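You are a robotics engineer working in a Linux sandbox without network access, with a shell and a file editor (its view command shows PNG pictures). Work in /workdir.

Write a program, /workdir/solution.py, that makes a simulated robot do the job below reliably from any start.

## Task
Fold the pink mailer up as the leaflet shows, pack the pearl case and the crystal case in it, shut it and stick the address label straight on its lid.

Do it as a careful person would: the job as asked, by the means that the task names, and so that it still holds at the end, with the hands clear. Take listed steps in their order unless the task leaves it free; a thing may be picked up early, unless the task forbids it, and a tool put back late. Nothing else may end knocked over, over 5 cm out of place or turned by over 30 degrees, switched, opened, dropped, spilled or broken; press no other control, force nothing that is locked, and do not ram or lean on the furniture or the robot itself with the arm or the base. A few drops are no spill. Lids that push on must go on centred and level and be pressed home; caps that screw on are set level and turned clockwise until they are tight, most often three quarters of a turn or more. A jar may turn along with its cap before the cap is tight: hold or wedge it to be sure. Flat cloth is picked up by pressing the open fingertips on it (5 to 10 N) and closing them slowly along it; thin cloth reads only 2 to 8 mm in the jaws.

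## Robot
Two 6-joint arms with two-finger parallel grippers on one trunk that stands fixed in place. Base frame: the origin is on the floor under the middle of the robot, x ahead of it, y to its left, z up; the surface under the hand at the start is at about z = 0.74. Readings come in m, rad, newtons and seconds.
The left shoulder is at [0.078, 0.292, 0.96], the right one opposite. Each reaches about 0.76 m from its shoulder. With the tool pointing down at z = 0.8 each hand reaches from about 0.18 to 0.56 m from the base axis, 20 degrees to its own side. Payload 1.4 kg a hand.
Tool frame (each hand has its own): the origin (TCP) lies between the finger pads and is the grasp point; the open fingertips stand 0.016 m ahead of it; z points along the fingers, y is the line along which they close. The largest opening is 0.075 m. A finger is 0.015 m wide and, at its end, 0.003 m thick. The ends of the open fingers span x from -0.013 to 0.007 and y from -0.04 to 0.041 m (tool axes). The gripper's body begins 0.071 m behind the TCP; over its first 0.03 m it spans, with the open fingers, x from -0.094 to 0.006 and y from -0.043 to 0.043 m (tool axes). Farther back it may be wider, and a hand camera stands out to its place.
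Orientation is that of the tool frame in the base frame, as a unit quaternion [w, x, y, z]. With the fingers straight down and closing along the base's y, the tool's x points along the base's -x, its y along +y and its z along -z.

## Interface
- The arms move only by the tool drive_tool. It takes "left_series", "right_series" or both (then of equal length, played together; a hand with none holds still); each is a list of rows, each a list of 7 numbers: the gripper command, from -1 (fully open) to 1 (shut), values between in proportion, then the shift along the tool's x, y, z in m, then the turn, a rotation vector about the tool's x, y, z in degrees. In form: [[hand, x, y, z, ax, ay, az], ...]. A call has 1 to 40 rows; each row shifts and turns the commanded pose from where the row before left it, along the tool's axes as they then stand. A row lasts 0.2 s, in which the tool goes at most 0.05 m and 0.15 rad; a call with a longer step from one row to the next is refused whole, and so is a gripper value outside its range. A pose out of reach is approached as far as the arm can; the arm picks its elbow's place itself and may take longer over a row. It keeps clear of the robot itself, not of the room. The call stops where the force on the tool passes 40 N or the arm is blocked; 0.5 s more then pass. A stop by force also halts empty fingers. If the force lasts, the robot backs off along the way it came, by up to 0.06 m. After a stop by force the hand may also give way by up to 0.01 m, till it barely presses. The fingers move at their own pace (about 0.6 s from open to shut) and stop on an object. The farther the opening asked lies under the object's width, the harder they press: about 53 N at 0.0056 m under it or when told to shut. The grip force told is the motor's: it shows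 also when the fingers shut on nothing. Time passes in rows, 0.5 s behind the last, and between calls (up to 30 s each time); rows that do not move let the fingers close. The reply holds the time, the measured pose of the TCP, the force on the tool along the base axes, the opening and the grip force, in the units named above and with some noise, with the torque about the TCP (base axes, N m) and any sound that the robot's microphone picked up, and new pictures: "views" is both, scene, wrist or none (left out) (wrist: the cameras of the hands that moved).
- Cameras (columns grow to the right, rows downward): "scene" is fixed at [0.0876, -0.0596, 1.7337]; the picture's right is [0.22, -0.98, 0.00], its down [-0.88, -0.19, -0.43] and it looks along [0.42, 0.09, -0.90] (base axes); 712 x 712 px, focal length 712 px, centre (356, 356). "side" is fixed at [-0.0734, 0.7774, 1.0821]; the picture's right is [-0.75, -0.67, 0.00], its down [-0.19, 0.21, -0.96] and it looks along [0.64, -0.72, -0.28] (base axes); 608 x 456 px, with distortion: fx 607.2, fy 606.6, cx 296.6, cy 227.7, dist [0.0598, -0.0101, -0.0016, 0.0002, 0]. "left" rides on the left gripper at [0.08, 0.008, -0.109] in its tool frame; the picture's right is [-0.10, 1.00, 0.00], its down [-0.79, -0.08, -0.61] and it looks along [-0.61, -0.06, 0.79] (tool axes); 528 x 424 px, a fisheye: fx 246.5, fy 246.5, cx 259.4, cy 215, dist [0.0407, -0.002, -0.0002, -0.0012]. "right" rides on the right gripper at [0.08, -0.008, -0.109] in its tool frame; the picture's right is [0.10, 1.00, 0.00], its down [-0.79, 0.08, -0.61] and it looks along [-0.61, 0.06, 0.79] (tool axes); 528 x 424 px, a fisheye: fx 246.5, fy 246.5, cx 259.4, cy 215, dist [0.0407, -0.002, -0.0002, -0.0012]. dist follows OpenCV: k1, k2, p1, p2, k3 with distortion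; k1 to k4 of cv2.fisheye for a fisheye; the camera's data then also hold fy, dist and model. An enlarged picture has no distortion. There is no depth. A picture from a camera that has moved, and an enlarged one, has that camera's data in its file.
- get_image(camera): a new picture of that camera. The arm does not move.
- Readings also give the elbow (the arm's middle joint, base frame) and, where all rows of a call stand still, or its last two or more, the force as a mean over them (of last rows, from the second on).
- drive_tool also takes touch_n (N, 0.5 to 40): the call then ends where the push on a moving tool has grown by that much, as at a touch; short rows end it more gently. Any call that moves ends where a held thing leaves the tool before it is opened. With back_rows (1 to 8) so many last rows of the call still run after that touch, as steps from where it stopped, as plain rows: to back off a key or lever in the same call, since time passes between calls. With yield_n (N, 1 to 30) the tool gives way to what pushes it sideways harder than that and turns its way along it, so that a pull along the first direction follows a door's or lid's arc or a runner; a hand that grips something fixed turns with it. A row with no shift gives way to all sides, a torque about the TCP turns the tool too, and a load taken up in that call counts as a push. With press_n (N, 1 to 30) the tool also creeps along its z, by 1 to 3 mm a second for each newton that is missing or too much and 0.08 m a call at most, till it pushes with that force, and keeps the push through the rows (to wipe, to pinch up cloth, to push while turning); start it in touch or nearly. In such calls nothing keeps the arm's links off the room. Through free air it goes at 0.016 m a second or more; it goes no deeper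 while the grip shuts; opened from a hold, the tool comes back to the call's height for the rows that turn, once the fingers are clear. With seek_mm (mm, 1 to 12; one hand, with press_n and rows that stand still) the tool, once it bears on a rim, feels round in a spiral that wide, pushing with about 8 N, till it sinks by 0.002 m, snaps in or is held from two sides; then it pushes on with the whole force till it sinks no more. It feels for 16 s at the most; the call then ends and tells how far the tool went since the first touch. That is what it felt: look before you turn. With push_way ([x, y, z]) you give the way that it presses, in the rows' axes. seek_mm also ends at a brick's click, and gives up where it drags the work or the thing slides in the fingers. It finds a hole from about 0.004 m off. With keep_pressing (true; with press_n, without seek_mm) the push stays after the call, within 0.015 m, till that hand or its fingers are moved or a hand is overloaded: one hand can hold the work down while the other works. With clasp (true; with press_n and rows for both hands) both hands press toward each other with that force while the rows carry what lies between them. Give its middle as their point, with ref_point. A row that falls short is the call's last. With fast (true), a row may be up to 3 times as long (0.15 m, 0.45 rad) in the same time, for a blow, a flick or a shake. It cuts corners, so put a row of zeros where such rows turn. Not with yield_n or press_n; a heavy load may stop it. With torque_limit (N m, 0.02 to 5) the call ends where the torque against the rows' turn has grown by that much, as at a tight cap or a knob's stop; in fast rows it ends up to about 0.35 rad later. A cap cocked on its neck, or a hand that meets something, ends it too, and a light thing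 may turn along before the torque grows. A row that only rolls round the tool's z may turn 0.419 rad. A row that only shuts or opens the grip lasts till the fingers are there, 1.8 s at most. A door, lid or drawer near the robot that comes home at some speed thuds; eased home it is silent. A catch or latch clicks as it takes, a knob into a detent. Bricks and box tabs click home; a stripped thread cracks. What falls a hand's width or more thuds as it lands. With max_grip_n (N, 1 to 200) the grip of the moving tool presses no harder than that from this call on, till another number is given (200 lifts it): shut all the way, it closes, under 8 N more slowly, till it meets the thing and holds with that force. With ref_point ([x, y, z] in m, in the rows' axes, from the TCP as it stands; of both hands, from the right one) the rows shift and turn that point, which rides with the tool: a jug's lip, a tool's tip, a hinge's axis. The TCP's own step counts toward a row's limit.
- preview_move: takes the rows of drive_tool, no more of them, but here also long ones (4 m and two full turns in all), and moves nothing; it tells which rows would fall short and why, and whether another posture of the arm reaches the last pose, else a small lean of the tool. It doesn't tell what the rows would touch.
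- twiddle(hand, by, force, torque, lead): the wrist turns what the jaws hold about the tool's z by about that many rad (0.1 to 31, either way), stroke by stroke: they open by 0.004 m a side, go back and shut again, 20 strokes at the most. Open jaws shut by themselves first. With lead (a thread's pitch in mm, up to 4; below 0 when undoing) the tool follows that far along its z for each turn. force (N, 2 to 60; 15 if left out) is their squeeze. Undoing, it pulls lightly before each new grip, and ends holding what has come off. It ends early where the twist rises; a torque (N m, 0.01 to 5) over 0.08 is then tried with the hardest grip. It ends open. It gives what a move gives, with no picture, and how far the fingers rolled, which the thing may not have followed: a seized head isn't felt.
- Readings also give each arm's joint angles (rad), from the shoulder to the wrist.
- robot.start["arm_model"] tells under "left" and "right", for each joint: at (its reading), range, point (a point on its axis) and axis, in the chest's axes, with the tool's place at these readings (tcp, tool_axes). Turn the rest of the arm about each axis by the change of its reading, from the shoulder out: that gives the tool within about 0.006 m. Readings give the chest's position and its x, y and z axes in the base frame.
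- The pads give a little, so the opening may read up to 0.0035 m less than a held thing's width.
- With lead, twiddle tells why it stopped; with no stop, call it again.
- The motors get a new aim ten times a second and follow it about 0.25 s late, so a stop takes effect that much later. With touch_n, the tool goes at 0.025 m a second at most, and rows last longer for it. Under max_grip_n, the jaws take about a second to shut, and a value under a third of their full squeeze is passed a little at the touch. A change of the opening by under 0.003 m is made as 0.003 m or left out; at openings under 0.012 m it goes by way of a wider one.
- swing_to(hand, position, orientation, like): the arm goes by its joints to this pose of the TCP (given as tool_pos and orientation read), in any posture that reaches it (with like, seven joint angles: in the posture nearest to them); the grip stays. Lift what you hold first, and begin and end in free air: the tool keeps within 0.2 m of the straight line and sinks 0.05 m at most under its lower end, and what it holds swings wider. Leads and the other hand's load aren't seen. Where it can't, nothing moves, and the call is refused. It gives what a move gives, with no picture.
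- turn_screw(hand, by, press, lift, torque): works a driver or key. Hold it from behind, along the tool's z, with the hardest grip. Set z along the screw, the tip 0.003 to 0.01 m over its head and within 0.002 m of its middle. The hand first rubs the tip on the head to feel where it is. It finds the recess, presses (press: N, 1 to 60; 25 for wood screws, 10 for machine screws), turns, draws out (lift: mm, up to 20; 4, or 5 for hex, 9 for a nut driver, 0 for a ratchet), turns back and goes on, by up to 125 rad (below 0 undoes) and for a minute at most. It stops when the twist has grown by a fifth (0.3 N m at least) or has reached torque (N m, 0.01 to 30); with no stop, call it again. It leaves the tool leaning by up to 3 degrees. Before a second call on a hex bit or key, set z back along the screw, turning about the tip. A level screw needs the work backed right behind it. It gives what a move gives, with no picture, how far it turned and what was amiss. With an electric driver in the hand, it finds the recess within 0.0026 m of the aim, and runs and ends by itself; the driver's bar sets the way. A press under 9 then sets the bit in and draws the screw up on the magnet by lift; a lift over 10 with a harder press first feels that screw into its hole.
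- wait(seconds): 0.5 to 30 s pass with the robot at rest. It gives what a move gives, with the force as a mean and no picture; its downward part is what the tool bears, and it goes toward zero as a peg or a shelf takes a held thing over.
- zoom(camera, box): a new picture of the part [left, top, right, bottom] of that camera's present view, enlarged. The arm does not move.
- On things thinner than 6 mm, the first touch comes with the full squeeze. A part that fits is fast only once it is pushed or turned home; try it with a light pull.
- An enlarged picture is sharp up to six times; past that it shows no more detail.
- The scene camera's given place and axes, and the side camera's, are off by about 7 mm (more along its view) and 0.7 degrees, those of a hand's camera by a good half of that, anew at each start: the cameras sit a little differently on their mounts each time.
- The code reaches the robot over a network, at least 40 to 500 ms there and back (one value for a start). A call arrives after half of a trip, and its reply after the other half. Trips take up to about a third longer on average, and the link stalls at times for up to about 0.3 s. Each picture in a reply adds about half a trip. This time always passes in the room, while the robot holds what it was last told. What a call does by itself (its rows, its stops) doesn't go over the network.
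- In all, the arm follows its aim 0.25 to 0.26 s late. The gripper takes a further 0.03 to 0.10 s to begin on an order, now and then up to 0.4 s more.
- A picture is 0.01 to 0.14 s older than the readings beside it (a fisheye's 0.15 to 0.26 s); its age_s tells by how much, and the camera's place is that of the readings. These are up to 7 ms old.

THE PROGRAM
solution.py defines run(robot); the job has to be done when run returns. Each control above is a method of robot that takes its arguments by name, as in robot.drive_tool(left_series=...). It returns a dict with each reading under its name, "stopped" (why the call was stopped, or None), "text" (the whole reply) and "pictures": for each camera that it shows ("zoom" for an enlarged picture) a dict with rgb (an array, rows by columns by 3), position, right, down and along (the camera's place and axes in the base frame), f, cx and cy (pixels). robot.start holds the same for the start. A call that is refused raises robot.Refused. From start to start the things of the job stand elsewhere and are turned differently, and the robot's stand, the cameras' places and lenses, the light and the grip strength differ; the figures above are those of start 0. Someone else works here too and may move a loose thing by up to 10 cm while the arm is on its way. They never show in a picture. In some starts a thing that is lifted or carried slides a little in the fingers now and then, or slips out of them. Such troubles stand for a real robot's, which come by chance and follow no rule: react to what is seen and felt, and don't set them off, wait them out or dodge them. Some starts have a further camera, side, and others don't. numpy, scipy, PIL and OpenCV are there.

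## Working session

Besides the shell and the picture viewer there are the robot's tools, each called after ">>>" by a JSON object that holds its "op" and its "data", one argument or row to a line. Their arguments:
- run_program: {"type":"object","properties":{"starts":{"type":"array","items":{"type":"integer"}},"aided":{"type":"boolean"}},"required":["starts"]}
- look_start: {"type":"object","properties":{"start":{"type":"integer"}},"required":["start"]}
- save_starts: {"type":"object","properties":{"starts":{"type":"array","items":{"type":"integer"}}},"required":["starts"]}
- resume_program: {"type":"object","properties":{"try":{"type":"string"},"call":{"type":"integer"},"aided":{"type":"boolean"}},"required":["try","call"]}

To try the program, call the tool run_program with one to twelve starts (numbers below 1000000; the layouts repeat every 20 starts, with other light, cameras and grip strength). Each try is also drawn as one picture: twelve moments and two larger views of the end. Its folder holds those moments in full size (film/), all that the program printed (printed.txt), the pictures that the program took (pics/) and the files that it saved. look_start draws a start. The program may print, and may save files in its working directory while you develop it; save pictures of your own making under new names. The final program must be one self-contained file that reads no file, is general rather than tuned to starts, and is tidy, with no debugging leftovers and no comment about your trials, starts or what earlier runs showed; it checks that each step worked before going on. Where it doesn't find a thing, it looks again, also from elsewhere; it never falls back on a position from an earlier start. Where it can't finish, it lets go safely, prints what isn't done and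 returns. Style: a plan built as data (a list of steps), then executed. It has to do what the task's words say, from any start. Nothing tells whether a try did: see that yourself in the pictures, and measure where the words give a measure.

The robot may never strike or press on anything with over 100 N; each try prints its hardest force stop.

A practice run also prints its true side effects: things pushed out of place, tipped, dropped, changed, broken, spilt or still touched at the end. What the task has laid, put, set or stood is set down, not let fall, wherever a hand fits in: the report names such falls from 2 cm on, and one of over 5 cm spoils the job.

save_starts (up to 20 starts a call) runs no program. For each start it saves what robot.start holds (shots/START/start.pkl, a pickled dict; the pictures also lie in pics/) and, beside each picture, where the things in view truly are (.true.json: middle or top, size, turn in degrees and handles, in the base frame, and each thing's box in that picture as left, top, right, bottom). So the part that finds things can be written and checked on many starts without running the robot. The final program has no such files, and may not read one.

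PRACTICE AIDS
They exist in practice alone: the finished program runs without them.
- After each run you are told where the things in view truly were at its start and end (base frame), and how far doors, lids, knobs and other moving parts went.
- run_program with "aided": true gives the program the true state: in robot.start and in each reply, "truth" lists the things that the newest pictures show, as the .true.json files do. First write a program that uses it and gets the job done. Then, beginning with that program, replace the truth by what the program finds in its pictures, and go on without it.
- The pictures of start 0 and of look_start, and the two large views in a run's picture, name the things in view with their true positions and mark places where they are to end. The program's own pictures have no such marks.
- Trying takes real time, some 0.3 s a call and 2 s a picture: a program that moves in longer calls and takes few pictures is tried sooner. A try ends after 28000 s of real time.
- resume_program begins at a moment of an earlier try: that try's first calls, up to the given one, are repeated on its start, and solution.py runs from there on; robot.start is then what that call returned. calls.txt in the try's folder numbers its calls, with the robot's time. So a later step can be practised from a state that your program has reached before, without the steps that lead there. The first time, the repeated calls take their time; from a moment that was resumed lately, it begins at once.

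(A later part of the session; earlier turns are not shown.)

View /tmp/a.png

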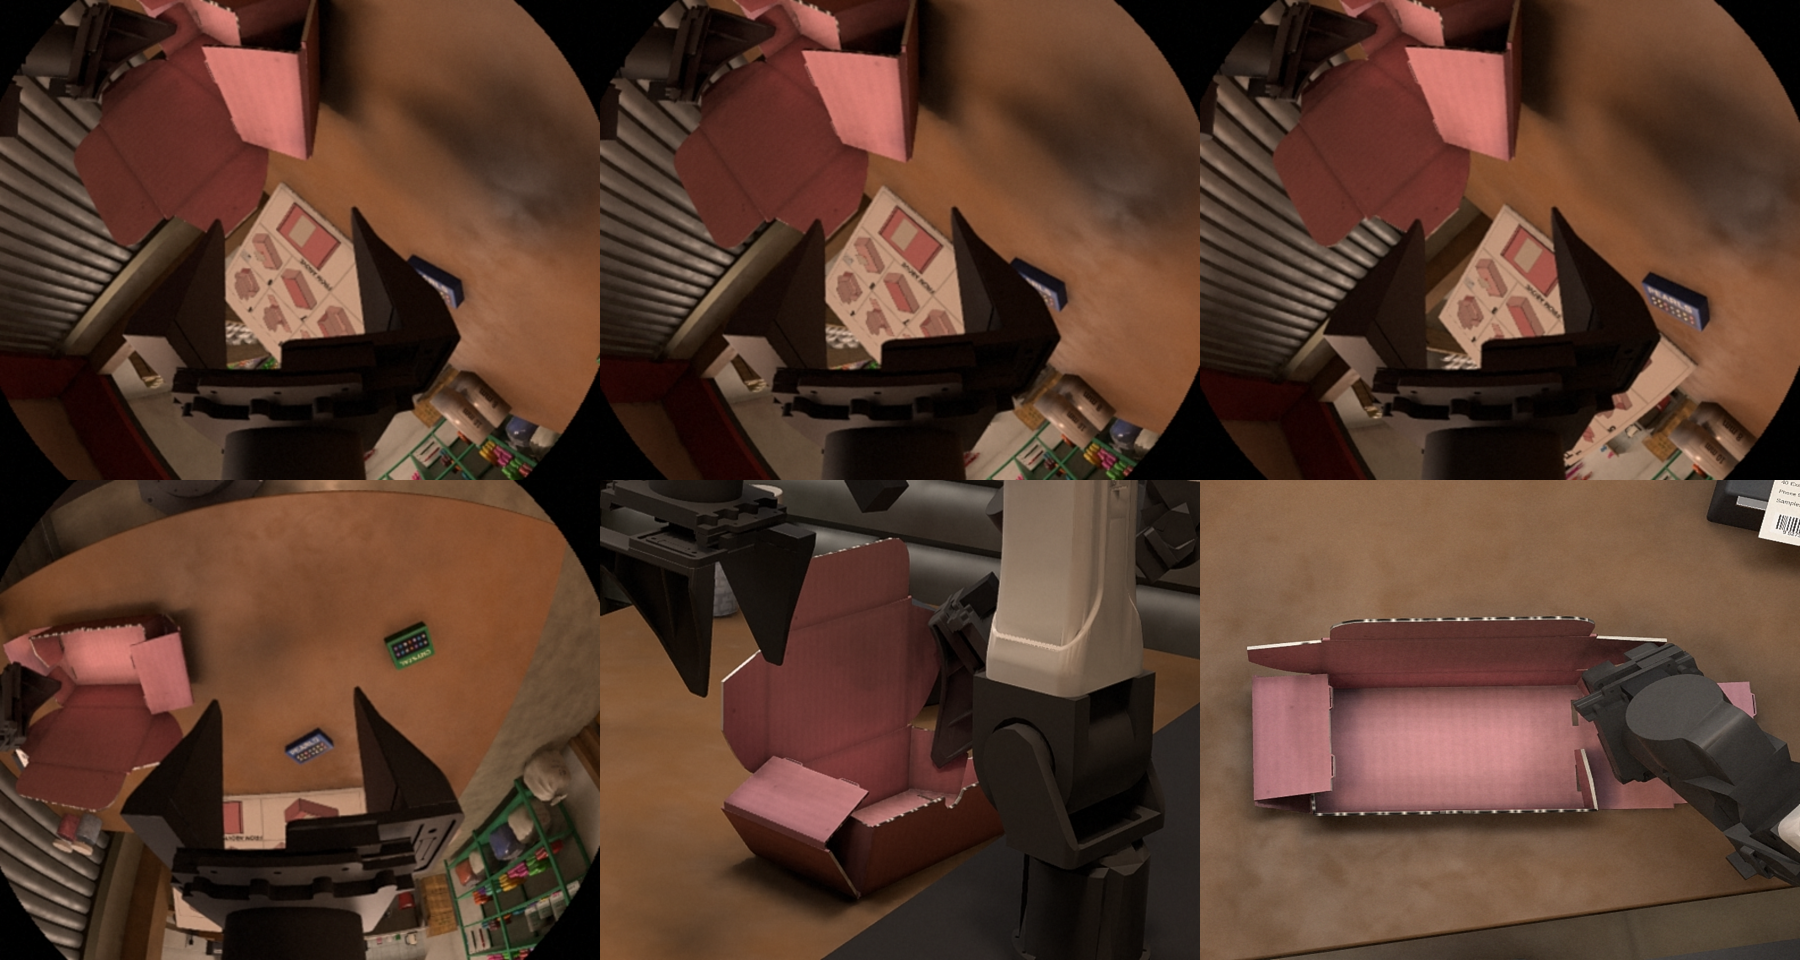

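View /workdir/runs/126_start102/film.png

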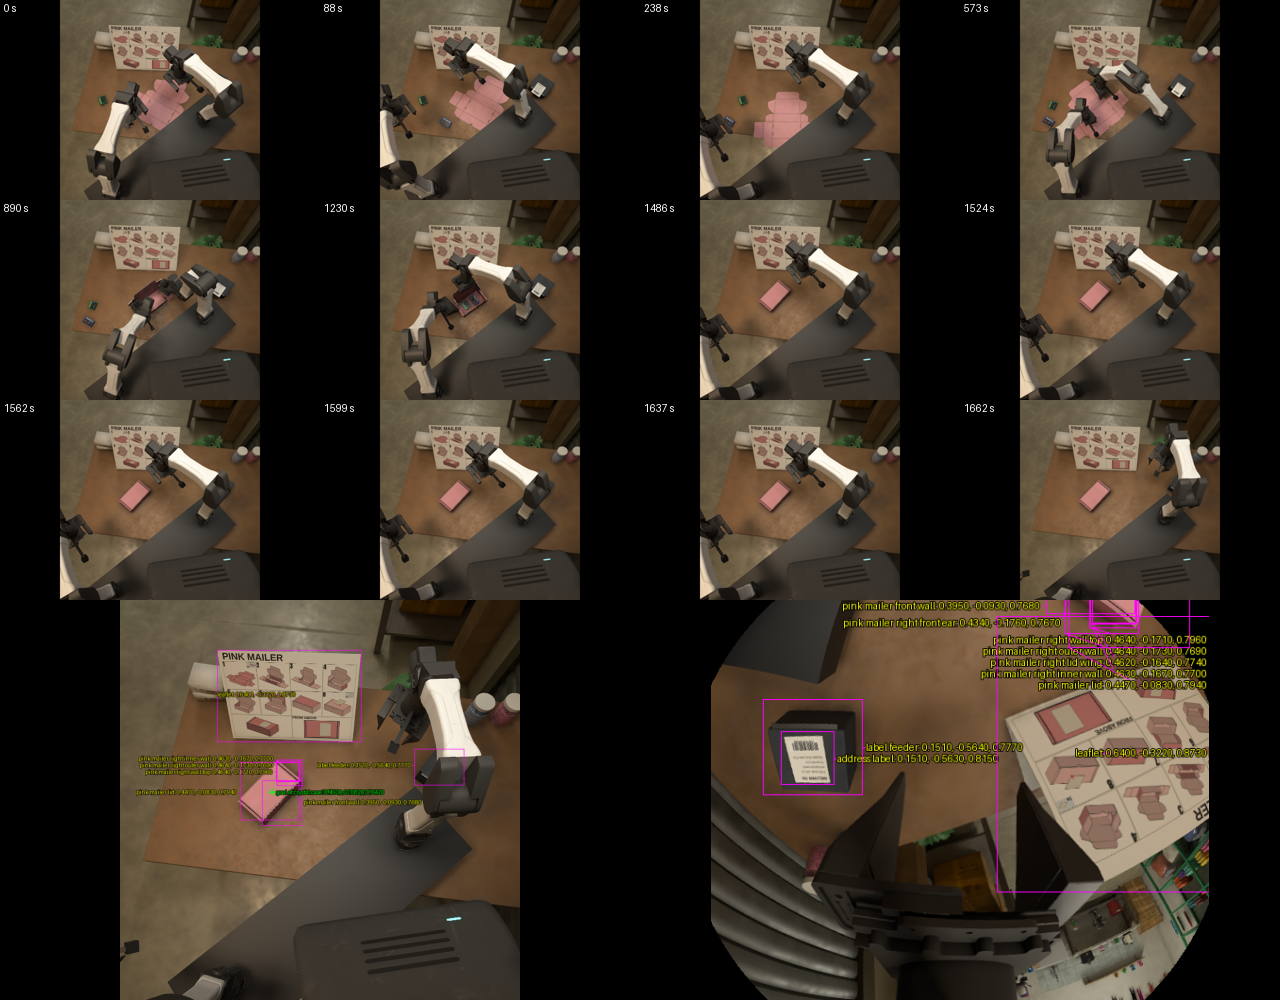

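View /workdir/runs/126_start106/film.png

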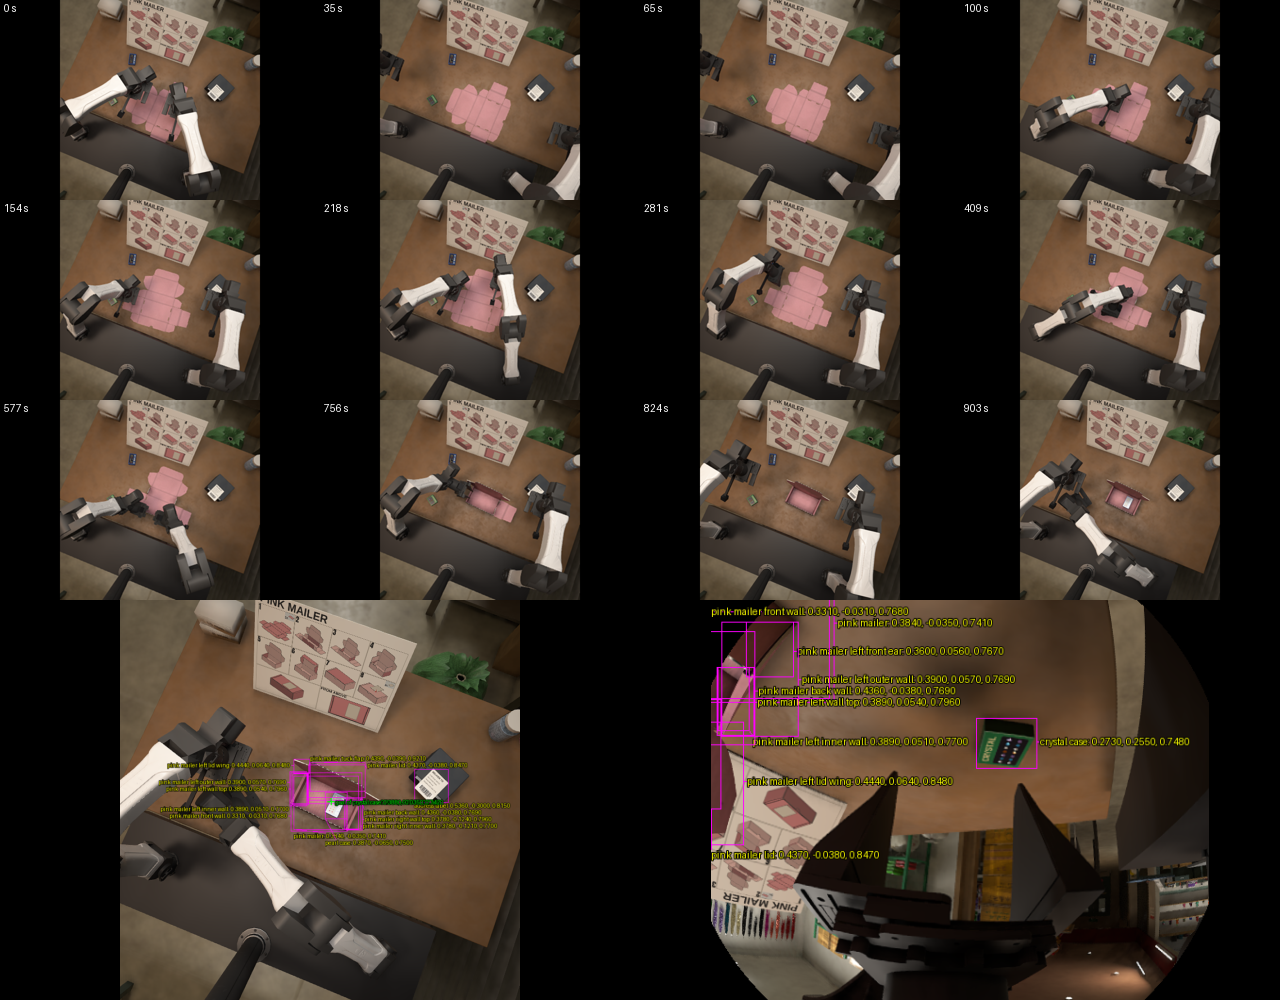

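```bash
cd /workdir/dev; cat n_cases.py; cat b_rig.py
```

```text
# ---------------------------------------------------------------- the cases

Grip = namedtuple('Grip', 'hand body lean width')
PACKING_LEAN = 35
CARRY = 85      # height at which a case passes over the tray's walls, mm


def grips(name, leans, across_length=False):
    """Ways to hold a case by two sides, with the hand leaning along them."""
    length, width, _ = np.array(CASES[name]) * 1000
    bodies = {0: width, 180: width} | ({90: length, -90: length} if across_length and length < 60 else {})
    return [Grip(hand, body, lean, size) for lean in leans for hand in HANDS for body, size in bodies.items()]


def on_case(grip, height, opened=None, force=0, rows=1):
    gap = 0 if opened is None else min(grip.width + opened, 75)
    return aim((0, 0, 5 + height), stance(grip.body, grip.lean, grip.body + 180), gap, force=-force * UP, rows=rows)


def take(name, grip, floor=0):
    yield approach(grip.hand, on_case(grip, floor + 70, 22), name)
    yield go(grip.hand, on_case(grip, floor + 18, 22), rest=1, settle=True)
    yield go(grip.hand, on_case(grip, floor, 22), rest=2)
    yield go(grip.hand, on_case(grip, floor), rest=3, max_grip_n=45)
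    yield held(grip.hand, name, grip.width)
    yield go(grip.hand, on_case(grip, floor + 20), on_case(grip, CARRY), step=0.02)


def put(name, grip, floor=0):
    yield approach(grip.hand, on_case(grip, CARRY), 'mailer' if floor else None)
    yield go(grip.hand, on_case(grip, floor + 10), step=0.015, rest=1, settle=True)
    yield held(grip.hand, name, grip.width)
    yield go(grip.hand, on_case(grip, floor, rows=2), on_case(grip, floor, force=2), rest=2)
    yield leave(grip.hand, on_case(grip, floor), on_case(grip, floor, 9, rows=4), on_case(grip, floor + 20, 9), on_case(grip, 95, 9), step=0.02)


# ---------------------------------------------------------------- the label

Pinch = namedtuple('Pinch', 'hand side tilt roll')      # the side of the gripper's body, and how the hand leans
PINCHES = [Pinch(hand, side, *how) for how in ((35, 0), (35, 20), (28, 0), (28, 20), (20, 0), (13, 0), (9, 0), (9, -15))
           for side in (1, -1) for hand in HANDS]
STRIP = 26.7    # the length of the label's end that bends up, mm
PEELING = [(0, 0), (2, 8), (6, 16), (14, 25), (20, 45), (20, 80)]     # the fingers' way once they have it: along, up
LID_TOP = 54.5
LABEL_AT = (20, 2.5)    # where the leaflet shows the label's middle on the lid, mm


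def pinching(pinch, tilt):
    """The hand's axes with the label running out of the fingers along y and downward."""
    return pointing(pinch.side * 90, tilt, 180) @ turn(Y, pinch.roll)


def scooping(pinch, angle, ahead=0, over=0, gap=None, rows=1):
    """An aim for the lower fingertip under the label's overhanging end, which it has bent up by this angle."""
    slope, (out, rise, _) = np.radians(pinch.tilt), STRIP * heading(angle)
    widest = min(17 / np.sin(slope), 75)
    height = min(rise, 20) - min(widest * np.sin(slope) - 2.5, 12)
    point = (0, STRIP - out + (rise - height) * np.tan(slope) + ahead - 500 * LABEL[1], 1000 * FEEDER[2] + height + over)
    return aim(point, pinching(pinch, pinch.tilt), widest if gap is None else gap, -Y, rows=rows)


def peeling(pinch, along, height, gap=0, rows=1):
    """An aim from where the end is pinched. By then it lies along the finger, for edge on it would be jolted off its feeder."""
    return scooping(pinch, 80 - pinch.tilt, 1 + along, height, gap, rows)


def peel(pinch):
    """Scoop up the end that overhangs the feeder, pinch it and draw the label off."""
    def slowly(*aims, rest=2, **options):
        return go(pinch.hand, *aims, step=0.005, rest=rest, **options)

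    back = 1 - pinch.tilt / 2
    yield approach(pinch.hand, scooping(pinch, 0, back, 45), 'label')
    yield go(pinch.hand, scooping(pinch, 0, back), rest=1, settle=True)
    yield slowly(scooping(pinch, 0, rows=2))
    yield sticky(pinch.hand)
    yield slowly(*[scooping(pinch, angle, 2 + (angle > 4), rows=2) for angle in np.linspace(4, 80 - pinch.tilt, 9)])
    yield slowly(*[peeling(pinch, 0, 0, gap) for gap in np.arange(0, 1000 * scooping(pinch, 0).gap + 1, 5)[::-1]], rest=4, max_grip_n=30)
    yield held(pinch.hand, 'label', 0)
    yield slowly(*[peeling(pinch, *place) for place in PEELING])


def put_back(pinch):
    down = [peeling(pinch, *place) for place in PEELING[::-1]]
    yield approach(pinch.hand, down[0], None)
    yield leave(pinch.hand, *down, peeling(pinch, 0, 0, 12, 4), peeling(pinch, -15, 10, 12), peeling(pinch, -15, 50, 12), step=0.005)


def stick(pinch):
    """Lay the label down from its far end on, hold it there with the other hand and slip the fingers out."""
    hand, helper, reach = pinch.hand, OTHER[pinch.hand], 58

    def at(angle, gap=0, back=0, height=0, rows=1):
        end = np.array([LABEL_AT[0], LABEL_AT[1] + 33, LID_TOP])
        return aim(end + turn(X, -angle) @ (-reach * Y) - back * Y + height * UP, pinching(pinch, 50), gap, -Y, rows=rows)

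    def pin(height, force=0, rows=1):
        axes = pointing(SIDE[helper] * 90, 30, -SIDE[helper] * 90)
        return aim((LABEL_AT[0], LABEL_AT[1] + 14, LID_TOP + height), axes, force=-force * UP, rows=rows)

    yield approach(hand, at(43, height=45))
    yield go(hand, at(43, height=8), rest=1, settle=True)
    yield go(hand, at(40), step=0.005, rest=2)
    yield go(hand, *[at(a) for a in np.linspace(40, 5, 8)], step=0.005, rest=2)
    yield approach(helper, pin(60))
    yield go(helper, pin(6), rest=1)
    yield go(helper, pin(0), pin(0, 5), step=0.005, rest=2)
    yield go(hand, at(5, 10, rows=3), at(5, 10, 12, 1), at(5, 10, 30, 1), step=0.005, rest=1)
    yield leave(hand, at(5, 10, 45, 10), at(5, 10, 45, 60), step=0.01)
    yield leave(helper, pin(0), pin(60))


def smooth(hand, middle):
    """Press the label on all along."""
    def at(along, height, force=0, rows=1):
        return aim((middle[0], middle[1] + along, LID_TOP + height), pointing(0), 36, force=-force * UP, rows=rows)

    yield approach(hand, at(30, 60))
    for along in (30, 15, 0, -15, -30):
        yield go(hand, at(along, 8), at(along, 0), at(along, 0, 6, 2), Aim(rows=2), at(along, 0), at(along, 8), step=0.01)
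    yield leave(hand, at(-30, 60))


# ---------------------------------------------------------------- moving the arms

Aim = namedtuple('Aim', 'tip axes gap push rows', defaults=(None, None, None, None, 1))
FREE = np.zeros(6)


def push(force, lever=(0, 0, 0)):
    """Force and torque at the fingertips' middle for a force that acts this far from it."""
    return np.r_[force, np.cross(lever, force)]


def completed(aim, before):
    """The aim with all that it leaves open taken from the aim before it."""
    return Aim(*(old if new is None else new for old, new in zip(before, aim)))


class Rig:
    """Moves the fingertips through true poses, keeps track of the commands and takes the pictures."""

    def __init__(self, robot):
        self.robot = robot
        self.reading, self.clicks = {}, 0
        self.note(robot.start)
        chest = np.array([0.0, 0.0, robot.start['chest position'][2]])
        self.arms = {h: Arm(robot.start['arm_model'][h], chest) for h in HANDS}
        self.lenses = {name: View(picture) for name, picture in robot.start['pictures'].items()}
        self.fixed = {}     # a fixed camera's true place, and the turn that its given axes are off by
        self.aim, self.command, self.trim, self.adrift = {}, {}, {}, set()
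        self.barred = {h: [] for h in HANDS}    # aims that the arms could not get to
        for h, arm in self.arms.items():
            view, (tip, axes) = self.lenses[h], self.read(h)
            arm.stated = arm.mount = (axes.T @ (view.position - tip), axes.T @ view.axes)
            self.restart(h, self.gap(h))

    def note(self, reply):
        self.reading.update({k: v for k, v in reply.items() if k != 'pictures'})
        self.clicks += sum(line.count('click') for line in reply.get('text', '').splitlines() if line.startswith('heard'))
        return reply

    def call(self, control, **arguments):
        try:
            return self.note(getattr(self.robot, control)(**arguments))
        except self.robot.Refused as refusal:
            for hand in HANDS:
                self.restart(hand, self.aim[hand].gap)
            raise Trouble(f'{control} was refused: {refusal}') from None

    def restart(self, hand, gap):
        """Take the hand's present pose as its aim, as the robot does after a stop."""
        self.command[hand], self.trim[hand] = self.read(hand), np.zeros(6)
        self.aim[hand] = Aim(*self.where(hand), gap, FREE)
        self.adrift.add(hand)

    def read(self, hand):
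        w, x, y, z = self.reading[hand + '_orientation']
        axes = Rotation.from_quat([x, y, z, w]).as_matrix()
        return np.array(self.reading[hand + '_tool_pos']) + axes @ TIP, axes

    def posture(self, hand):
        return self.arms[hand].posture(*self.read(hand))

    def where(self, hand):
        return self.arms[hand].pose_at(self.posture(hand))

    def gap(self, hand):
        return self.reading[hand + '_finger_gap']

    def force(self, hand):
        return np.array(self.reading[hand + '_ft_force'])

    def sweep(self, frames, step, swing):
        """One aim a row for each hand that the frames name."""
        now = {h: self.aim[h] for h in HANDS if any(h in frame for frame in frames)}
        tracks = {h: [] for h in now}
        for frame in frames:
            goals = {h: completed(frame.get(h, Aim()), now[h]) for h in now}
            legs = {h: (goal.tip - now[h].tip, rotvec(goal.axes @ now[h].axes.T), goal.push - now[h].push)
                    for h, goal in goals.items()}
            needs = [np.linalg.norm(part) / most - 1e-6 for leg in legs.values() for part, most in zip(leg, (step, swing, 6))]
            count = int(np.ceil(max(needs + [goal.rows for goal in goals.values()])))
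            for h, (shift, spin, rise) in legs.items():
                tracks[h] += [Aim(now[h].tip + shift * t, rot(spin * t) @ now[h].axes, goals[h].gap, now[h].push + rise * t)
                              for t in np.arange(1, count + 1) / count]
            now = goals
        return tracks

    def play(self, ways, step=0.03, swing=0.11, rest=0, carrying=False, **options):
        """Lead each hand through its list of aims, all in step. Returns why they stopped early, if they did."""
        frames = [{h: way[i] for h, way in ways.items() if i < len(way)} for i in range(max(map(len, ways.values())))]
        tracks = self.sweep(frames + [{}] * rest, step, swing)
        for h, track in tracks.items():
            postures = self.arms[h].read_at(np.array([t.tip for t in track]), np.array([t.axes for t in track]))
            margins = self.arms[h].margin(postures)
            if margins.min() < min(0.004, self.arms[h].margin(self.posture(h)) - 0.01):
                self.bar(h, track[margins.argmin()])
        while any(tracks.values()):
            before = dict(self.aim)
            series = {h + '_series': self.rows(h, track[:40]) for h, track in tracks.items()}
            reply = self.call('drive_tool', **series, **options)
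            stop, short = reply['stopped'], dict(re.findall(r'(left|right) hand out of reach.*?rows? (\d+)', reply['text']))
            for h in HANDS if stop else short:
                self.restart(h, self.aim[h].gap)
            for h in short.keys() & tracks.keys():
                self.bar(h, tracks[h][int(short[h]) - 1])
            if not stop:
                tracks = {h: track[40:] for h, track in tracks.items()}
                continue
            row = re.search(r'stopped in row (\d+)', reply['text'])
            if carrying or not row or 'held thing left' not in reply['text']:
                return stop
            ahead = {h: [before[h]] + tracks.get(h, [before[h]] * max(map(len, tracks.values()))) for h in HANDS}
            tracks = self.sweep([dict(zip(HANDS, pair)) for pair in zip(*ahead.values())][int(row[1]) - 1:], 0.04, 0.12)
        return None

    def bar(self, hand, aim):
        self.barred[hand].append(aim)
        raise Trouble(f'a pose lies out of the {hand} arm\'s reach')

    def settle(self, hand):
        """Make up for what the joints' friction leaves of the last move."""
        for _ in range(3):
            if np.linalg.norm(self.where(hand)[0] - self.aim[hand].tip) > 0.0006:
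                lag = self.arms[hand].read_at(*self.aim[hand][:2]) - self.posture(hand)
                self.trim[hand] = np.clip(self.trim[hand] + lag, -0.04, 0.04)
                self.play({hand: [Aim()]}, rest=2)

    def correct(self, hand, error):
        """Take it that the hand is this far from where it was thought to be."""
        self.arms[hand].shift = self.arms[hand].shift + error
        self.aim[hand] = self.aim[hand]._replace(tip=self.aim[hand].tip + error)

    def travel(self, ways, **options):
        """Swing hands through free air along their lists of aims."""
        self.trim.update({h: np.zeros(6) for h in ways})
        stop = self.play(ways, step=0.04, swing=0.12, **options)
        if stop:
            raise Trouble(f'a hand was held up on its way: {stop}')
        for h in ways:      # an overloaded hand gives way without a word
            if h in self.adrift or np.linalg.norm(self.where(h)[0] - self.aim[h].tip) > 0.012:
                self.anchor(h)

    def direct(self, hand, goal):
        """The aims that lead to a goal with all joints turning evenly."""
        return [Aim(*pose, goal.gap, FREE) for pose in zip(*self.arms[hand].arc(self.aim[hand][:2], goal[:2]))]

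    def anchor(self, hand):
        """Give the hand its present command anew as an absolute pose, since a stop leaves it unknown."""
        tip, axes = self.command[hand]
        x, y, z, w = Rotation.from_matrix(axes).as_quat().tolist()
        self.call('swing_to', hand=hand, position=(tip - axes @ TIP).tolist(), orientation=[w, x, y, z],
                  like=list(self.reading[hand + '_joint angles']))
        self.adrift.discard(hand)

    def rows(self, hand, track):
        arm, rows = self.arms[hand], []
        for aim in track:
            posture = arm.read_at(aim.tip, aim.axes)
            tip, axes = arm.pose(posture + self.trim[hand] + arm.give(posture, aim.push, SERVO + FLEX))
            old_tip, old_axes = self.command[hand]
            shift = old_axes.T @ (tip - axes @ TIP - old_tip + old_axes @ TIP)
            grip = np.clip(1 - 2 * aim.gap / OPENING, -1, 1)
            rows.append([float(v) for v in (grip, *shift, *np.degrees(rotvec(old_axes.T @ axes)))])
            self.command[hand], self.aim[hand] = (tip, axes), aim
        return rows

    def camera(self, name):
        """A camera's true place, its true axes and the axes that the robot gives for it."""
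        if name in HANDS:
            arm, (tip, axes) = self.arms[name], self.where(name)
            return tip + axes @ arm.mount[0], axes @ arm.mount[1], self.read(name)[1] @ arm.stated[1]
        lens = self.lenses[name]
        position, error = self.fixed.get(name, (lens.position, np.eye(3)))
        return position, error @ lens.axes, lens.axes

    def see(self, name, points=None, border=10):
        """A new view of a camera, put where the camera truly is; with points, enlarged round them. None if they are out of it."""
        if points is None:
            picture = self.call('get_image', camera=name)['pictures'][name]
        else:
            lens, (position, axes, _) = self.lenses[name], self.camera(name)
            pixels = lens.lens((np.reshape(points, (-1, 3)) - position) @ axes)
            low, high = np.maximum(pixels.min(0) - border, 0), np.minimum(pixels.max(0) + border, lens.size)
            if (high - low).min() < border:
                return None
            picture = self.call('zoom', camera=name, box=[int(v) for v in (*low, *high)])['pictures']['zoom']
        view, (position, axes, given) = View(picture), self.camera(name)
        view.position, view.axes = position, axes @ given.T @ view.axes
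        return view
```

```bash
cd /workdir/runs; tail -42 126_start106/calls.txt | paste - - - ; echo; awk '$2>1380 && $2<1500' 126_start102/calls.txt | paste - - - ; ls 126_start102/pics | grep png | tail -150 | head -60| tr '\n' ' '; cat ../dev/a_core.py
```

```text
428 847.2 s drive_tool	429 850.0 s drive_tool	430 853.5 s drive_tool
431 853.5 s get_image	432 853.7 s get_image	433 853.8 s zoom
434 853.9 s zoom	435 856.1 s drive_tool	436 856.1 s get_image
437 856.2 s get_image	438 856.3 s get_image	439 856.4 s get_image
440 858.1 s drive_tool	441 858.2 s get_image	442 858.3 s get_image
443 858.4 s get_image	444 858.5 s get_image	445 860.7 s drive_tool
446 866.5 s drive_tool	447 868.3 s drive_tool	448 869.9 s drive_tool
449 871.5 s drive_tool	450 873.1 s drive_tool	451 874.6 s drive_tool
452 876.2 s drive_tool	453 877.8 s drive_tool	454 879.4 s drive_tool
455 881.0 s drive_tool	456 882.6 s drive_tool	457 884.1 s drive_tool
458 885.7 s drive_tool	459 887.3 s drive_tool	460 888.9 s drive_tool
461 890.5 s drive_tool	462 892.0 s drive_tool	463 893.6 s drive_tool
464 895.2 s drive_tool	465 896.8 s drive_tool	466 898.4 s drive_tool
467 900.0 s drive_tool	468 901.5 s drive_tool	469 903.1 s drive_tool

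679 1380.1 s drive_tool	680 1382.2 s drive_tool	681 1386.1 s drive_tool
682 1387.7 s drive_tool	683 1390.7 s drive_tool	684 1393.2 s drive_tool
685 1393.4 s get_image	686 1393.6 s get_image	687 1393.9 s zoom
688 1394.1 s zoom	689 1399.2 s drive_tool	690 1403.8 s drive_tool
691 1405.9 s drive_tool	692 1407.5 s drive_tool	693 1409.2 s drive_tool
694 1412.8 s drive_tool	695 1417.6 s drive_tool	696 1417.8 s get_image
697 1418.0 s get_image	698 1418.2 s zoom	699 1418.5 s zoom
700 1424.7 s drive_tool	701 1426.9 s drive_tool	702 1429.0 s drive_tool
703 1430.5 s drive_tool	704 1432.2 s drive_tool	705 1436.6 s drive_tool
706 1438.9 s drive_tool	707 1439.1 s get_image	708 1439.3 s get_image
709 1439.5 s zoom	710 1439.7 s zoom	711 1449.1 s drive_tool
712 1450.2 s drive_tool	713 1450.3 s get_image	714 1451.7 s drive_tool
715 1453.0 s drive_tool	716 1454.2 s drive_tool	717 1455.5 s drive_tool
718 1457.0 s drive_tool	719 1461.7 s drive_tool	720 1466.3 s drive_tool
721 1471.4 s drive_tool	722 1480.3 s drive_tool	723 1481.3 s drive_tool
724 1481.5 s get_image	725 1481.7 s get_image	726 1481.9 s get_image
727 1482.2 s get_image	728 1482.5 s get_image	729 1482.7 s zoom
730 1483.0 s zoom	731 1485.2 s drive_tool	732 1485.3 s get_image
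733 1485.5 s get_image	734 1485.8 s get_image	735 1486.0 s get_image
736 1490.9 s drive_tool	737 1491.1 s get_image	738 1491.3 s get_image
739 1491.6 s get_image	740 1491.9 s get_image	741 1496.1 s drive_tool
712_scene.png 713_side.png 718_left.png 719_right.png 720_zoom.png 721_zoom.png 723_left.png 724_right.png 725_scene.png 726_side.png 728_left.png 729_right.png 730_scene.png 731_side.png 739_left.png 740_right.png 741_zoom.png 742_zoom.png 750_left.png 751_right.png 752_zoom.png 753_zoom.png 761_left.png 762_right.png 764_zoom.png 765_zoom.png 768_right.png 779_right.png 780_scene.png 781_side.png 782_left.png 783_right.png 784_zoom.png 785_zoom.png 787_left.png 788_right.png 789_scene.png 790_side.png 792_left.png 793_right.png 794_scene.png 795_side.png 798_left.png 799_right.png 800_zoom.png 801_zoom.png 803_left.png 804_right.png 805_scene.png 806_side.png 808_left.png 809_right.png 810_scene.png 811_side.png 814_left.png 815_right.png 816_zoom.png 817_zoom.png 819_left.png 820_right.png """Fold the pink mailer, pack the two cases in it, shut it and label it."""
import re
from collections import namedtuple
from functools import cached_property
from itertools import chain, permutations, product

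import cv2
import numpy as np
from scipy.ndimage import distance_transform_edt, map_coordinates
from scipy.optimize import least_squares
from scipy.spatial import ConvexHull, cKDTree
from scipy.spatial.transform import Rotation

HANDS = ('left', 'right')
OTHER = {'left': 'right', 'right': 'left'}
SIGN = {'left': 1, 'right': -1}             # each hand's side along the base's y
SIDE = {'left': -1, 'right': 1}             # and along the mailer's x
TABLE = 0.74
X, Y, UP = np.eye(3)
DOWN = np.diag([-1.0, 1.0, -1.0])
TIP = np.array([0.001, 0.0, 0.016])         # middle of the fingers' ends, tool frame
OPENING = 0.075
GIVE = (0.025, 0.021, 0.059, 0.122)         # sag of shoulder, elbow and wrist joints, rad per m of the hand's overhang
SLUMP, PITCH = np.array([0.001, 0.0, -0.0022]), -0.014      # how far the shoulders lie and lean from where they are read
NEUTRAL = np.array([0.35, 0.3, 0.82])       # where the left arm's joint offsets leave its hand's place as read
SERVO = 1 / np.array([300, 300, 300, 16, 16, 10])                   # how far a joint's reading gives, rad per N m
FLEX = np.array([0.0017, 0.0017, 0.004, 0.0085, 0.0137, 0.0137])    # and how far it gives unread


class Trouble(Exception):
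    """A step that could not be done."""


# ---------------------------------------------------------------- small geometry

def rot(vector):
    return cv2.Rodrigues(np.asarray(vector, float))[0]


def rotvec(matrix):
    return Rotation.from_matrix(matrix).as_rotvec()


def turn(axis, degrees):
    return rot(np.radians(degrees) * np.asarray(axis, float))


def unit(vector):
    vector = np.asarray(vector, float)
    return vector / (np.linalg.norm(vector, axis=-1, keepdims=True) + 1e-12)


def heading(degrees):
    return np.array([np.cos(np.radians(degrees)), np.sin(np.radians(degrees)), 0.0])


def wrap(degrees, period=360.0):
    return (degrees + period / 2) % period - period / 2


def stance(body, tilt=0.0, lean=0.0):
    """Fingers down with the gripper's body toward `body`, then its back end tilted toward `lean`."""
    return turn(heading(lean + 90), tilt) @ turn(UP, body) @ DOWN


def placed(pose):
    """Origin and axes of things that lie on the table at (x, y, turn in degrees)."""
    pose = np.asarray(pose, float)
    c, s = np.cos(np.radians(pose[..., 2])), np.sin(np.radians(pose[..., 2]))
    axes = np.stack([c, -s, 0 * c, s, c, 0 * c, 0 * c, 0 * c, 0 * c + 1], -1).reshape(c.shape + (3, 3))
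    return pose * [1, 1, 0] + TABLE * UP, axes


def in_room(pose, points):
    """Points of a thing's own frame in the base frame, for one pose of it or for many."""
    origin, axes = placed(pose)
    return origin[..., None, :] + np.asarray(points, float) @ np.swapaxes(axes, -1, -2)


def orthonormal(matrix):
    u, _, v = np.linalg.svd(matrix)
    return u @ v


# ---------------------------------------------------------------- arms

class Arm:
    """Closed-form kinematics of one arm, with the joint offsets found by calibration.

    A posture is (azimuth, upper arm's slope, forearm's slope, wrist's slope, side tilt, roll).
    """

    def __init__(self, model, chest):
        used = [0, 1, 3, 4, 5, 6]
        points = np.array(model['point'])[used] + chest
        axes = unit(np.array(model['axis'])[used])
        tool = orthonormal(np.array(model['tool_axes']).T)
        tcp = np.array(model['tcp']) + chest
        self.foot = np.r_[points[0, :2], points[1, 2]]
        wrist = points[5] + axes[5] * ((points[4] - points[5]) @ axes[5])
        self.lengths = np.linalg.norm(np.diff([self.foot, *points[1:4], wrist], axis=0), axis=1)
        self.hand = tool.T @ (tcp + tool @ TIP - wrist)
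        self.home = self.posture(tcp + tool @ TIP, tool)
        across = heading(np.degrees(self.home[0]) + 90)
        pitch = -np.sign(axes[1:4] @ across)
        slopes = np.diag([np.sign(axes[0, 2]), 0, 0, 0, 0, np.sign(axes[5] @ tool[:, 2])])
        slopes[1:4, 1:4] = np.tril(np.ones((3, 3))) * pitch
        tilted = turn(axes[4], 1.0) @ tool
        slopes[4, 4] = np.sign(self.posture(wrist + tilted @ self.hand, tilted)[4] - self.home[4])
        self.to_joints = np.linalg.inv(slopes)
        self.at = np.array(model['at'])[used]
        self.range = np.array(model['range'])[used]
        self.tune(np.zeros(6), np.zeros(2))
        self.shift = np.zeros(3)            # what is left of the error at the place where the hand now works
        self.stated = self.mount = None     # the hand camera's place and axes in the tool frame: as given, as found

    def tune(self, offsets, lean):
        """Take the joints' readings to be off by so much, and the shoulder to lean so far about x and y."""
        neutral = self.posture(NEUTRAL * [1, np.sign(self.foot[1]), 1], DOWN)
        tips, axes = self.pose(neutral + np.outer([0, 1], offsets))
        read, true = tips - axes @ TIP
        self.offsets, self.lean, self.shoulder = offsets, rot([lean[0], lean[1] + PITCH, 0]), self.foot + SLUMP + read - true

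    def chain(self, posture):
        """Shoulder, elbow, wrist joint, wrist centre, fingertip, and the tool's axes."""
        g = np.asarray(posture, float)
        c, s = np.cos(g)[..., None], np.sin(g)[..., None]
        out = np.concatenate([c[..., 0, :], s[..., 0, :], 0 * c[..., 0, :]], -1)
        across = np.cross(UP, out)
        points = [self.foot + self.lengths[0] * out]
        for i in (1, 2, 3):
            along = c[..., i, :] * out + s[..., i, :] * UP
            points.append(points[-1] + self.lengths[i] * along)
        z = c[..., 4, :] * along + s[..., 4, :] * across
        x0 = s[..., 3, :] * out - c[..., 3, :] * UP
        x = c[..., 5, :] * x0 + s[..., 5, :] * np.cross(z, x0)
        axes = np.stack([x, np.cross(z, x), z], -1)
        return points + [points[-1] + axes @ self.hand], axes

    def pose(self, posture):
        points, axes = self.chain(posture)
        return points[-1], axes

    def posture(self, tip, axes):
        """The posture for a fingertip pose; NaN where the arm is too short."""
        wrist = tip - axes @ self.hand - self.foot
        out = unit(wrist * [1, 1, 0])
        z = axes[..., 2]
        slope = np.arctan2(z[..., 2], (z * out).sum(-1))
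        tilt = np.arcsin(np.clip((z * np.cross(UP, out)).sum(-1), -1, 1))
        x0 = np.sin(slope)[..., None] * out - np.cos(slope)[..., None] * UP
        roll = np.arctan2((axes[..., 0] * np.cross(z, x0)).sum(-1), (axes[..., 0] * x0).sum(-1))
        r0, upper, fore, link = self.lengths
        r = (wrist * out).sum(-1) - r0 - link * np.cos(slope)
        h = wrist[..., 2] - link * np.sin(slope)
        d = np.hypot(r, h)
        with np.errstate(invalid='ignore'):
            first = np.arctan2(h, r) + np.arccos((upper ** 2 + d ** 2 - fore ** 2) / (2 * upper * d))
            second = np.arctan2(h, r) - np.arccos((fore ** 2 + d ** 2 - upper ** 2) / (2 * fore * d))
        return np.stack([np.arctan2(out[..., 1], out[..., 0]), first, second, slope, tilt, roll], -1)

    def margin(self, posture):
        """How far (rad) the joints are from their ends and the elbow from straight; negative if out of reach."""
        joints = self.at + (posture - self.home) @ self.to_joints.T
        room = np.minimum(joints - self.range[:, 0], self.range[:, 1] - joints)
        bend = posture[..., 1] - posture[..., 2] - 0.25
        return np.nan_to_num(np.minimum(room.min(-1), bend), nan=-1.0)

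    def error(self, posture):
        """How far the true posture is from the one read: the offsets, and the sag under the hand's weight."""
        points, axes = self.chain(posture)
        centre = points[-1] + axes @ [-0.01, 0, -0.11]
        out = unit((points[0] - self.foot) * [1, 1, 0])
        pitch = np.cumsum([-give * ((centre - points[i]) * out).sum(-1) for i, give in enumerate(GIVE[:3])], 0)
        side = GIVE[3] * np.cross(centre - points[3], -UP) * np.cross(unit(points[3] - points[2]), np.cross(UP, out))
        return self.offsets + np.stack([0 * pitch[0], *pitch, side.sum(-1), 0 * pitch[0]], -1)

    def pose_at(self, posture):
        """The true fingertip pose when this posture is read."""
        tip, axes = self.pose(posture + self.error(posture))
        return self.shoulder + self.shift + (tip - self.foot) @ self.lean.T, self.lean @ axes

    def read_at(self, tip, axes):
        """The posture that is read at this true fingertip pose."""
        posture = self.posture(self.foot + (tip - self.shift - self.shoulder) @ self.lean, self.lean.T @ axes)
        return posture - self.error(posture - self.error(posture))

    def give(self, posture, push, softness):
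        """How far the posture gives when the fingertip pushes with this force and torque."""
        (tip, axes), (tips, turned) = self.pose(posture), self.pose(posture + 1e-5 * np.eye(6))
        slopes = np.c_[tips - tip, rotvec(turned @ axes.T)] / 1e-5
        to_posture = np.linalg.inv(self.to_joints)
        return to_posture @ (softness * (to_posture.T @ slopes @ push))

    def arc(self, begin, end, step=0.09):
        """Fingertip poses on the way between two poses when all joints turn evenly."""
        begin, end = self.read_at(*begin), self.read_at(*end)
        count = int(np.nan_to_num(np.abs(end - begin).max()) / step) + 1
        return self.pose_at(begin + np.linspace(0, 1, count + 1)[1:, None] * (end - begin))


# ---------------------------------------------------------------- cameras

CELL = 0.005
GRID = np.stack(np.broadcast_arrays(np.arange(-0.1, 0.95, CELL)[:, None], np.arange(-0.75, 0.75, CELL), TABLE), -1)


class View:
    """A picture with its camera's pose and lens."""

    def __init__(self, picture):
        self.rgb = picture['rgb']
        self.size = np.array(self.rgb.shape[1::-1])
        self.position = np.array(picture['position'], float)
        self.axes = orthonormal(np.array([picture['right'], picture['down'], picture['along']], float).T)
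        self.focal = np.array([picture['f'], picture.get('fy', picture['f'])], float)
        self.centre = np.array([picture['cx'], picture['cy']], float)
        self.model = picture.get('model')
        self.dist = picture.get('dist')
        self.doubt = 0.002 if self.model == 'fisheye' else 0.0005     # how far the camera may be from its place, m

    @cached_property
    def colours(self):
        return Colours(self.rgb)

    def scale(self, points):
        """Pixels per m at these points."""
        return self.focal[0] / np.linalg.norm(points.mean(0) - self.position)

    def lens(self, local):
        """Pixels of points that are given in the camera's frame."""
        if self.model == 'fisheye':
            radius = np.hypot(local[..., 0], local[..., 1])
            angle = np.arctan2(radius, local[..., 2])
            bent = angle * (1 + sum(k * angle ** (2 * i + 2) for i, k in enumerate(self.dist)))
            flat = local[..., :2] * (bent / np.maximum(radius, 1e-9))[..., None]
        else:
            flat = local[..., :2] / np.maximum(local[..., 2:], 1e-3)
            if self.model:
                k1, k2, p1, p2, k3 = self.dist
                a, b = flat[..., 0], flat[..., 1]
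                r2 = np.minimum(a * a + b * b, 1.5)
                gain = 1 + k1 * r2 + k2 * r2 ** 2 + k3 * r2 ** 3
                flat = np.stack([a * gain + 2 * p1 * a * b + p2 * (r2 + 2 * a * a),
                                 b * gain + p1 * (r2 + 2 * b * b) + 2 * p2 * a * b], -1)
        return flat * self.focal + self.centre

    def project(self, points):
        return self.lens((np.asarray(points) - self.position) @ self.axes)

    def sample(self, image, pixels):
        flat = np.clip(pixels - 0.5, -9, 9999).astype(np.float32)
        return cv2.remap(image, flat[..., 0], flat[..., 1], cv2.INTER_LINEAR, borderValue=0)

    def inside(self, pixels, border=4):
        return ((pixels > border) & (pixels < self.size - border)).all(-1)

    def from_above(self, image, height=0.0):
        """An image of this view laid on the map's grid, this high over the table."""
        return self.sample(image, self.project(GRID + height * UP))
```

```bash
cd /workdir/dev; ls -lt attic snaps | head -30; grep -n "slipped\|def nudge\|def draw" -r snaps/*/p_job.py snaps/*/n_cases.py 2>/dev/null | head -20; grep -n "^LABEL\|^FEEDER\|def feeder_pose" -A2 f_see.py g_room.py e_card.py | head -30; cd ../runs/126_start102; python3 - <<'E'
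from PIL import Image
import glob
fs=['pics/768_right.png','pics/779_right.png','pics/780_scene.png','pics/788_right.png','pics/762_right.png','pics/793_right.png']
ims=[Image.open(f).convert('RGB').resize((600,480)) for f in fs]
o=Image.new('RGB',(1800,960))
for i,m in enumerate(ims): o.paste(m,(600*(i%3),480*(i//3)))
o.save('/tmp/a.png')
E
grep -l "slipped back\|still on its feeder" /workdir/runs/*/log.txt | tr '\n' ' '
```

```text
snaps:
total 44
drwxr-xr-x 2 agent agent 4096 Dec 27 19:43 k
drwxr-xr-x 2 agent agent 4096 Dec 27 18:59 j
drwxr-xr-x 2 agent agent 4096 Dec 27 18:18 i
drwxr-xr-x 2 agent agent 4096 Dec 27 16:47 h
drwxr-xr-x 2 agent agent 4096 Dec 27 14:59 g
drwxr-xr-x 2 agent agent 4096 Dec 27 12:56 f
drwxr-xr-x 2 agent agent 4096 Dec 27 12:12 e
drwxr-xr-x 2 agent agent 4096 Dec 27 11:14 d
drwxr-xr-x 2 agent agent 4096 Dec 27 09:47 c
drwxr-xr-x 2 agent agent 4096 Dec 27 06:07 b
drwxr-xr-x 2 agent agent 4096 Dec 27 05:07 a

attic:
total 3432
-rw-r--r-- 1 agent agent     922 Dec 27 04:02 t_wood2.py
-rw-r--r-- 1 agent agent     738 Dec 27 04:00 t_wood.py
-rw-r--r-- 1 agent agent    1116 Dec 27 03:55 x12.py
-rw-r--r-- 1 agent agent     646 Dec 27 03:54 t_st.py
-rw-r--r-- 1 agent agent     614 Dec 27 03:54 x_rec.py
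-rw-r--r-- 1 agent agent     313 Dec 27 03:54 t_leaf.py
-rw-r--r-- 1 agent agent     734 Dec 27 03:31 t_map.py
-rw-r--r-- 1 agent agent     437 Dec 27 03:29 x11.py
-rw-r--r-- 1 agent agent   15983 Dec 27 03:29 x_base.py
-rw-r--r-- 1 agent agent     944 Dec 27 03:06 t_w.py
-rw-r--r-- 1 agent agent     563 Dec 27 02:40 t_d3.py
-rw-r--r-- 1 agent agent     790 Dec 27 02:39 t_dl.py
-rw-r--r-- 1 agent agent    1270 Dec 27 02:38 t_d2.py
-rw-r--r-- 1 agent agent    1704 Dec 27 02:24 t_d.py
snaps/g/p_job.py:538:def slipped_back(job):
snaps/g/p_job.py:539:    """Find the label anew. Returns how far (mm) it has slipped back from where its feeder presented it."""
snaps/g/p_job.py:556:        job.expect(slipped_back(job) < 12, 'the label has slipped back on its feeder')
snaps/h/p_job.py:543:def slipped_back(job):
snaps/h/p_job.py:544:    """Find the label anew. Returns how far (mm) it has slipped back from where its feeder presented it."""
snaps/h/p_job.py:561:        job.expect(slipped_back(job) < 12, 'the label has slipped back on its feeder')
snaps/i/p_job.py:555:def slipped_back(job):
snaps/i/p_job.py:556:    """Find the label anew. Returns how far (mm) it has slipped back from where its feeder presented it."""
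snaps/i/p_job.py:573:        job.expect(slipped_back(job) < 12, 'the label has slipped back on its feeder')
snaps/j/p_job.py:555:def slipped_back(job):
snaps/j/p_job.py:556:    """Find the label anew. Returns how far (mm) it has slipped back from where its feeder presented it."""
snaps/j/p_job.py:573:        job.expect(slipped_back(job) < 12, 'the label has slipped back on its feeder')
snaps/k/p_job.py:555:def slipped_back(job):
snaps/k/p_job.py:556:    """Find the label anew. Returns how far (mm) it has slipped back from where its feeder presented it."""
snaps/k/p_job.py:573:        job.expect(slipped_back(job) < 12, 'the label has slipped back on its feeder')
f_see.py:294:LABEL = (0.06, 0.08)
f_see.py:295:FEEDER = (0.12, 0.118, 0.075)
f_see.py:296:FEEDER_BEHIND = 0.0428      # from the label's middle to the feeder's, along the label's y
f_see.py:297:LABEL_RIM = border(np.array([(-500, -500), (500, -500), (500, 500), (-500, 500)]) * LABEL, 3.0)
f_see.py-298-
f_see.py-299-
--
f_see.py:321:def feeder_pose(label):
f_see.py-322-    return label + FEEDER_BEHIND * heading(label[2] + 90)
f_see.py-323-
/workdir/runs/091_start22/log.txt /workdir/runs/101_start44/log.txt /workdir/runs/109_start22/log.txt /workdir/runs/110_start22/log.txt /workdir/runs/110_start42/log.txt /workdir/runs/110_start44/log.txt /workdir/runs/112_start42/log.txt 
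```

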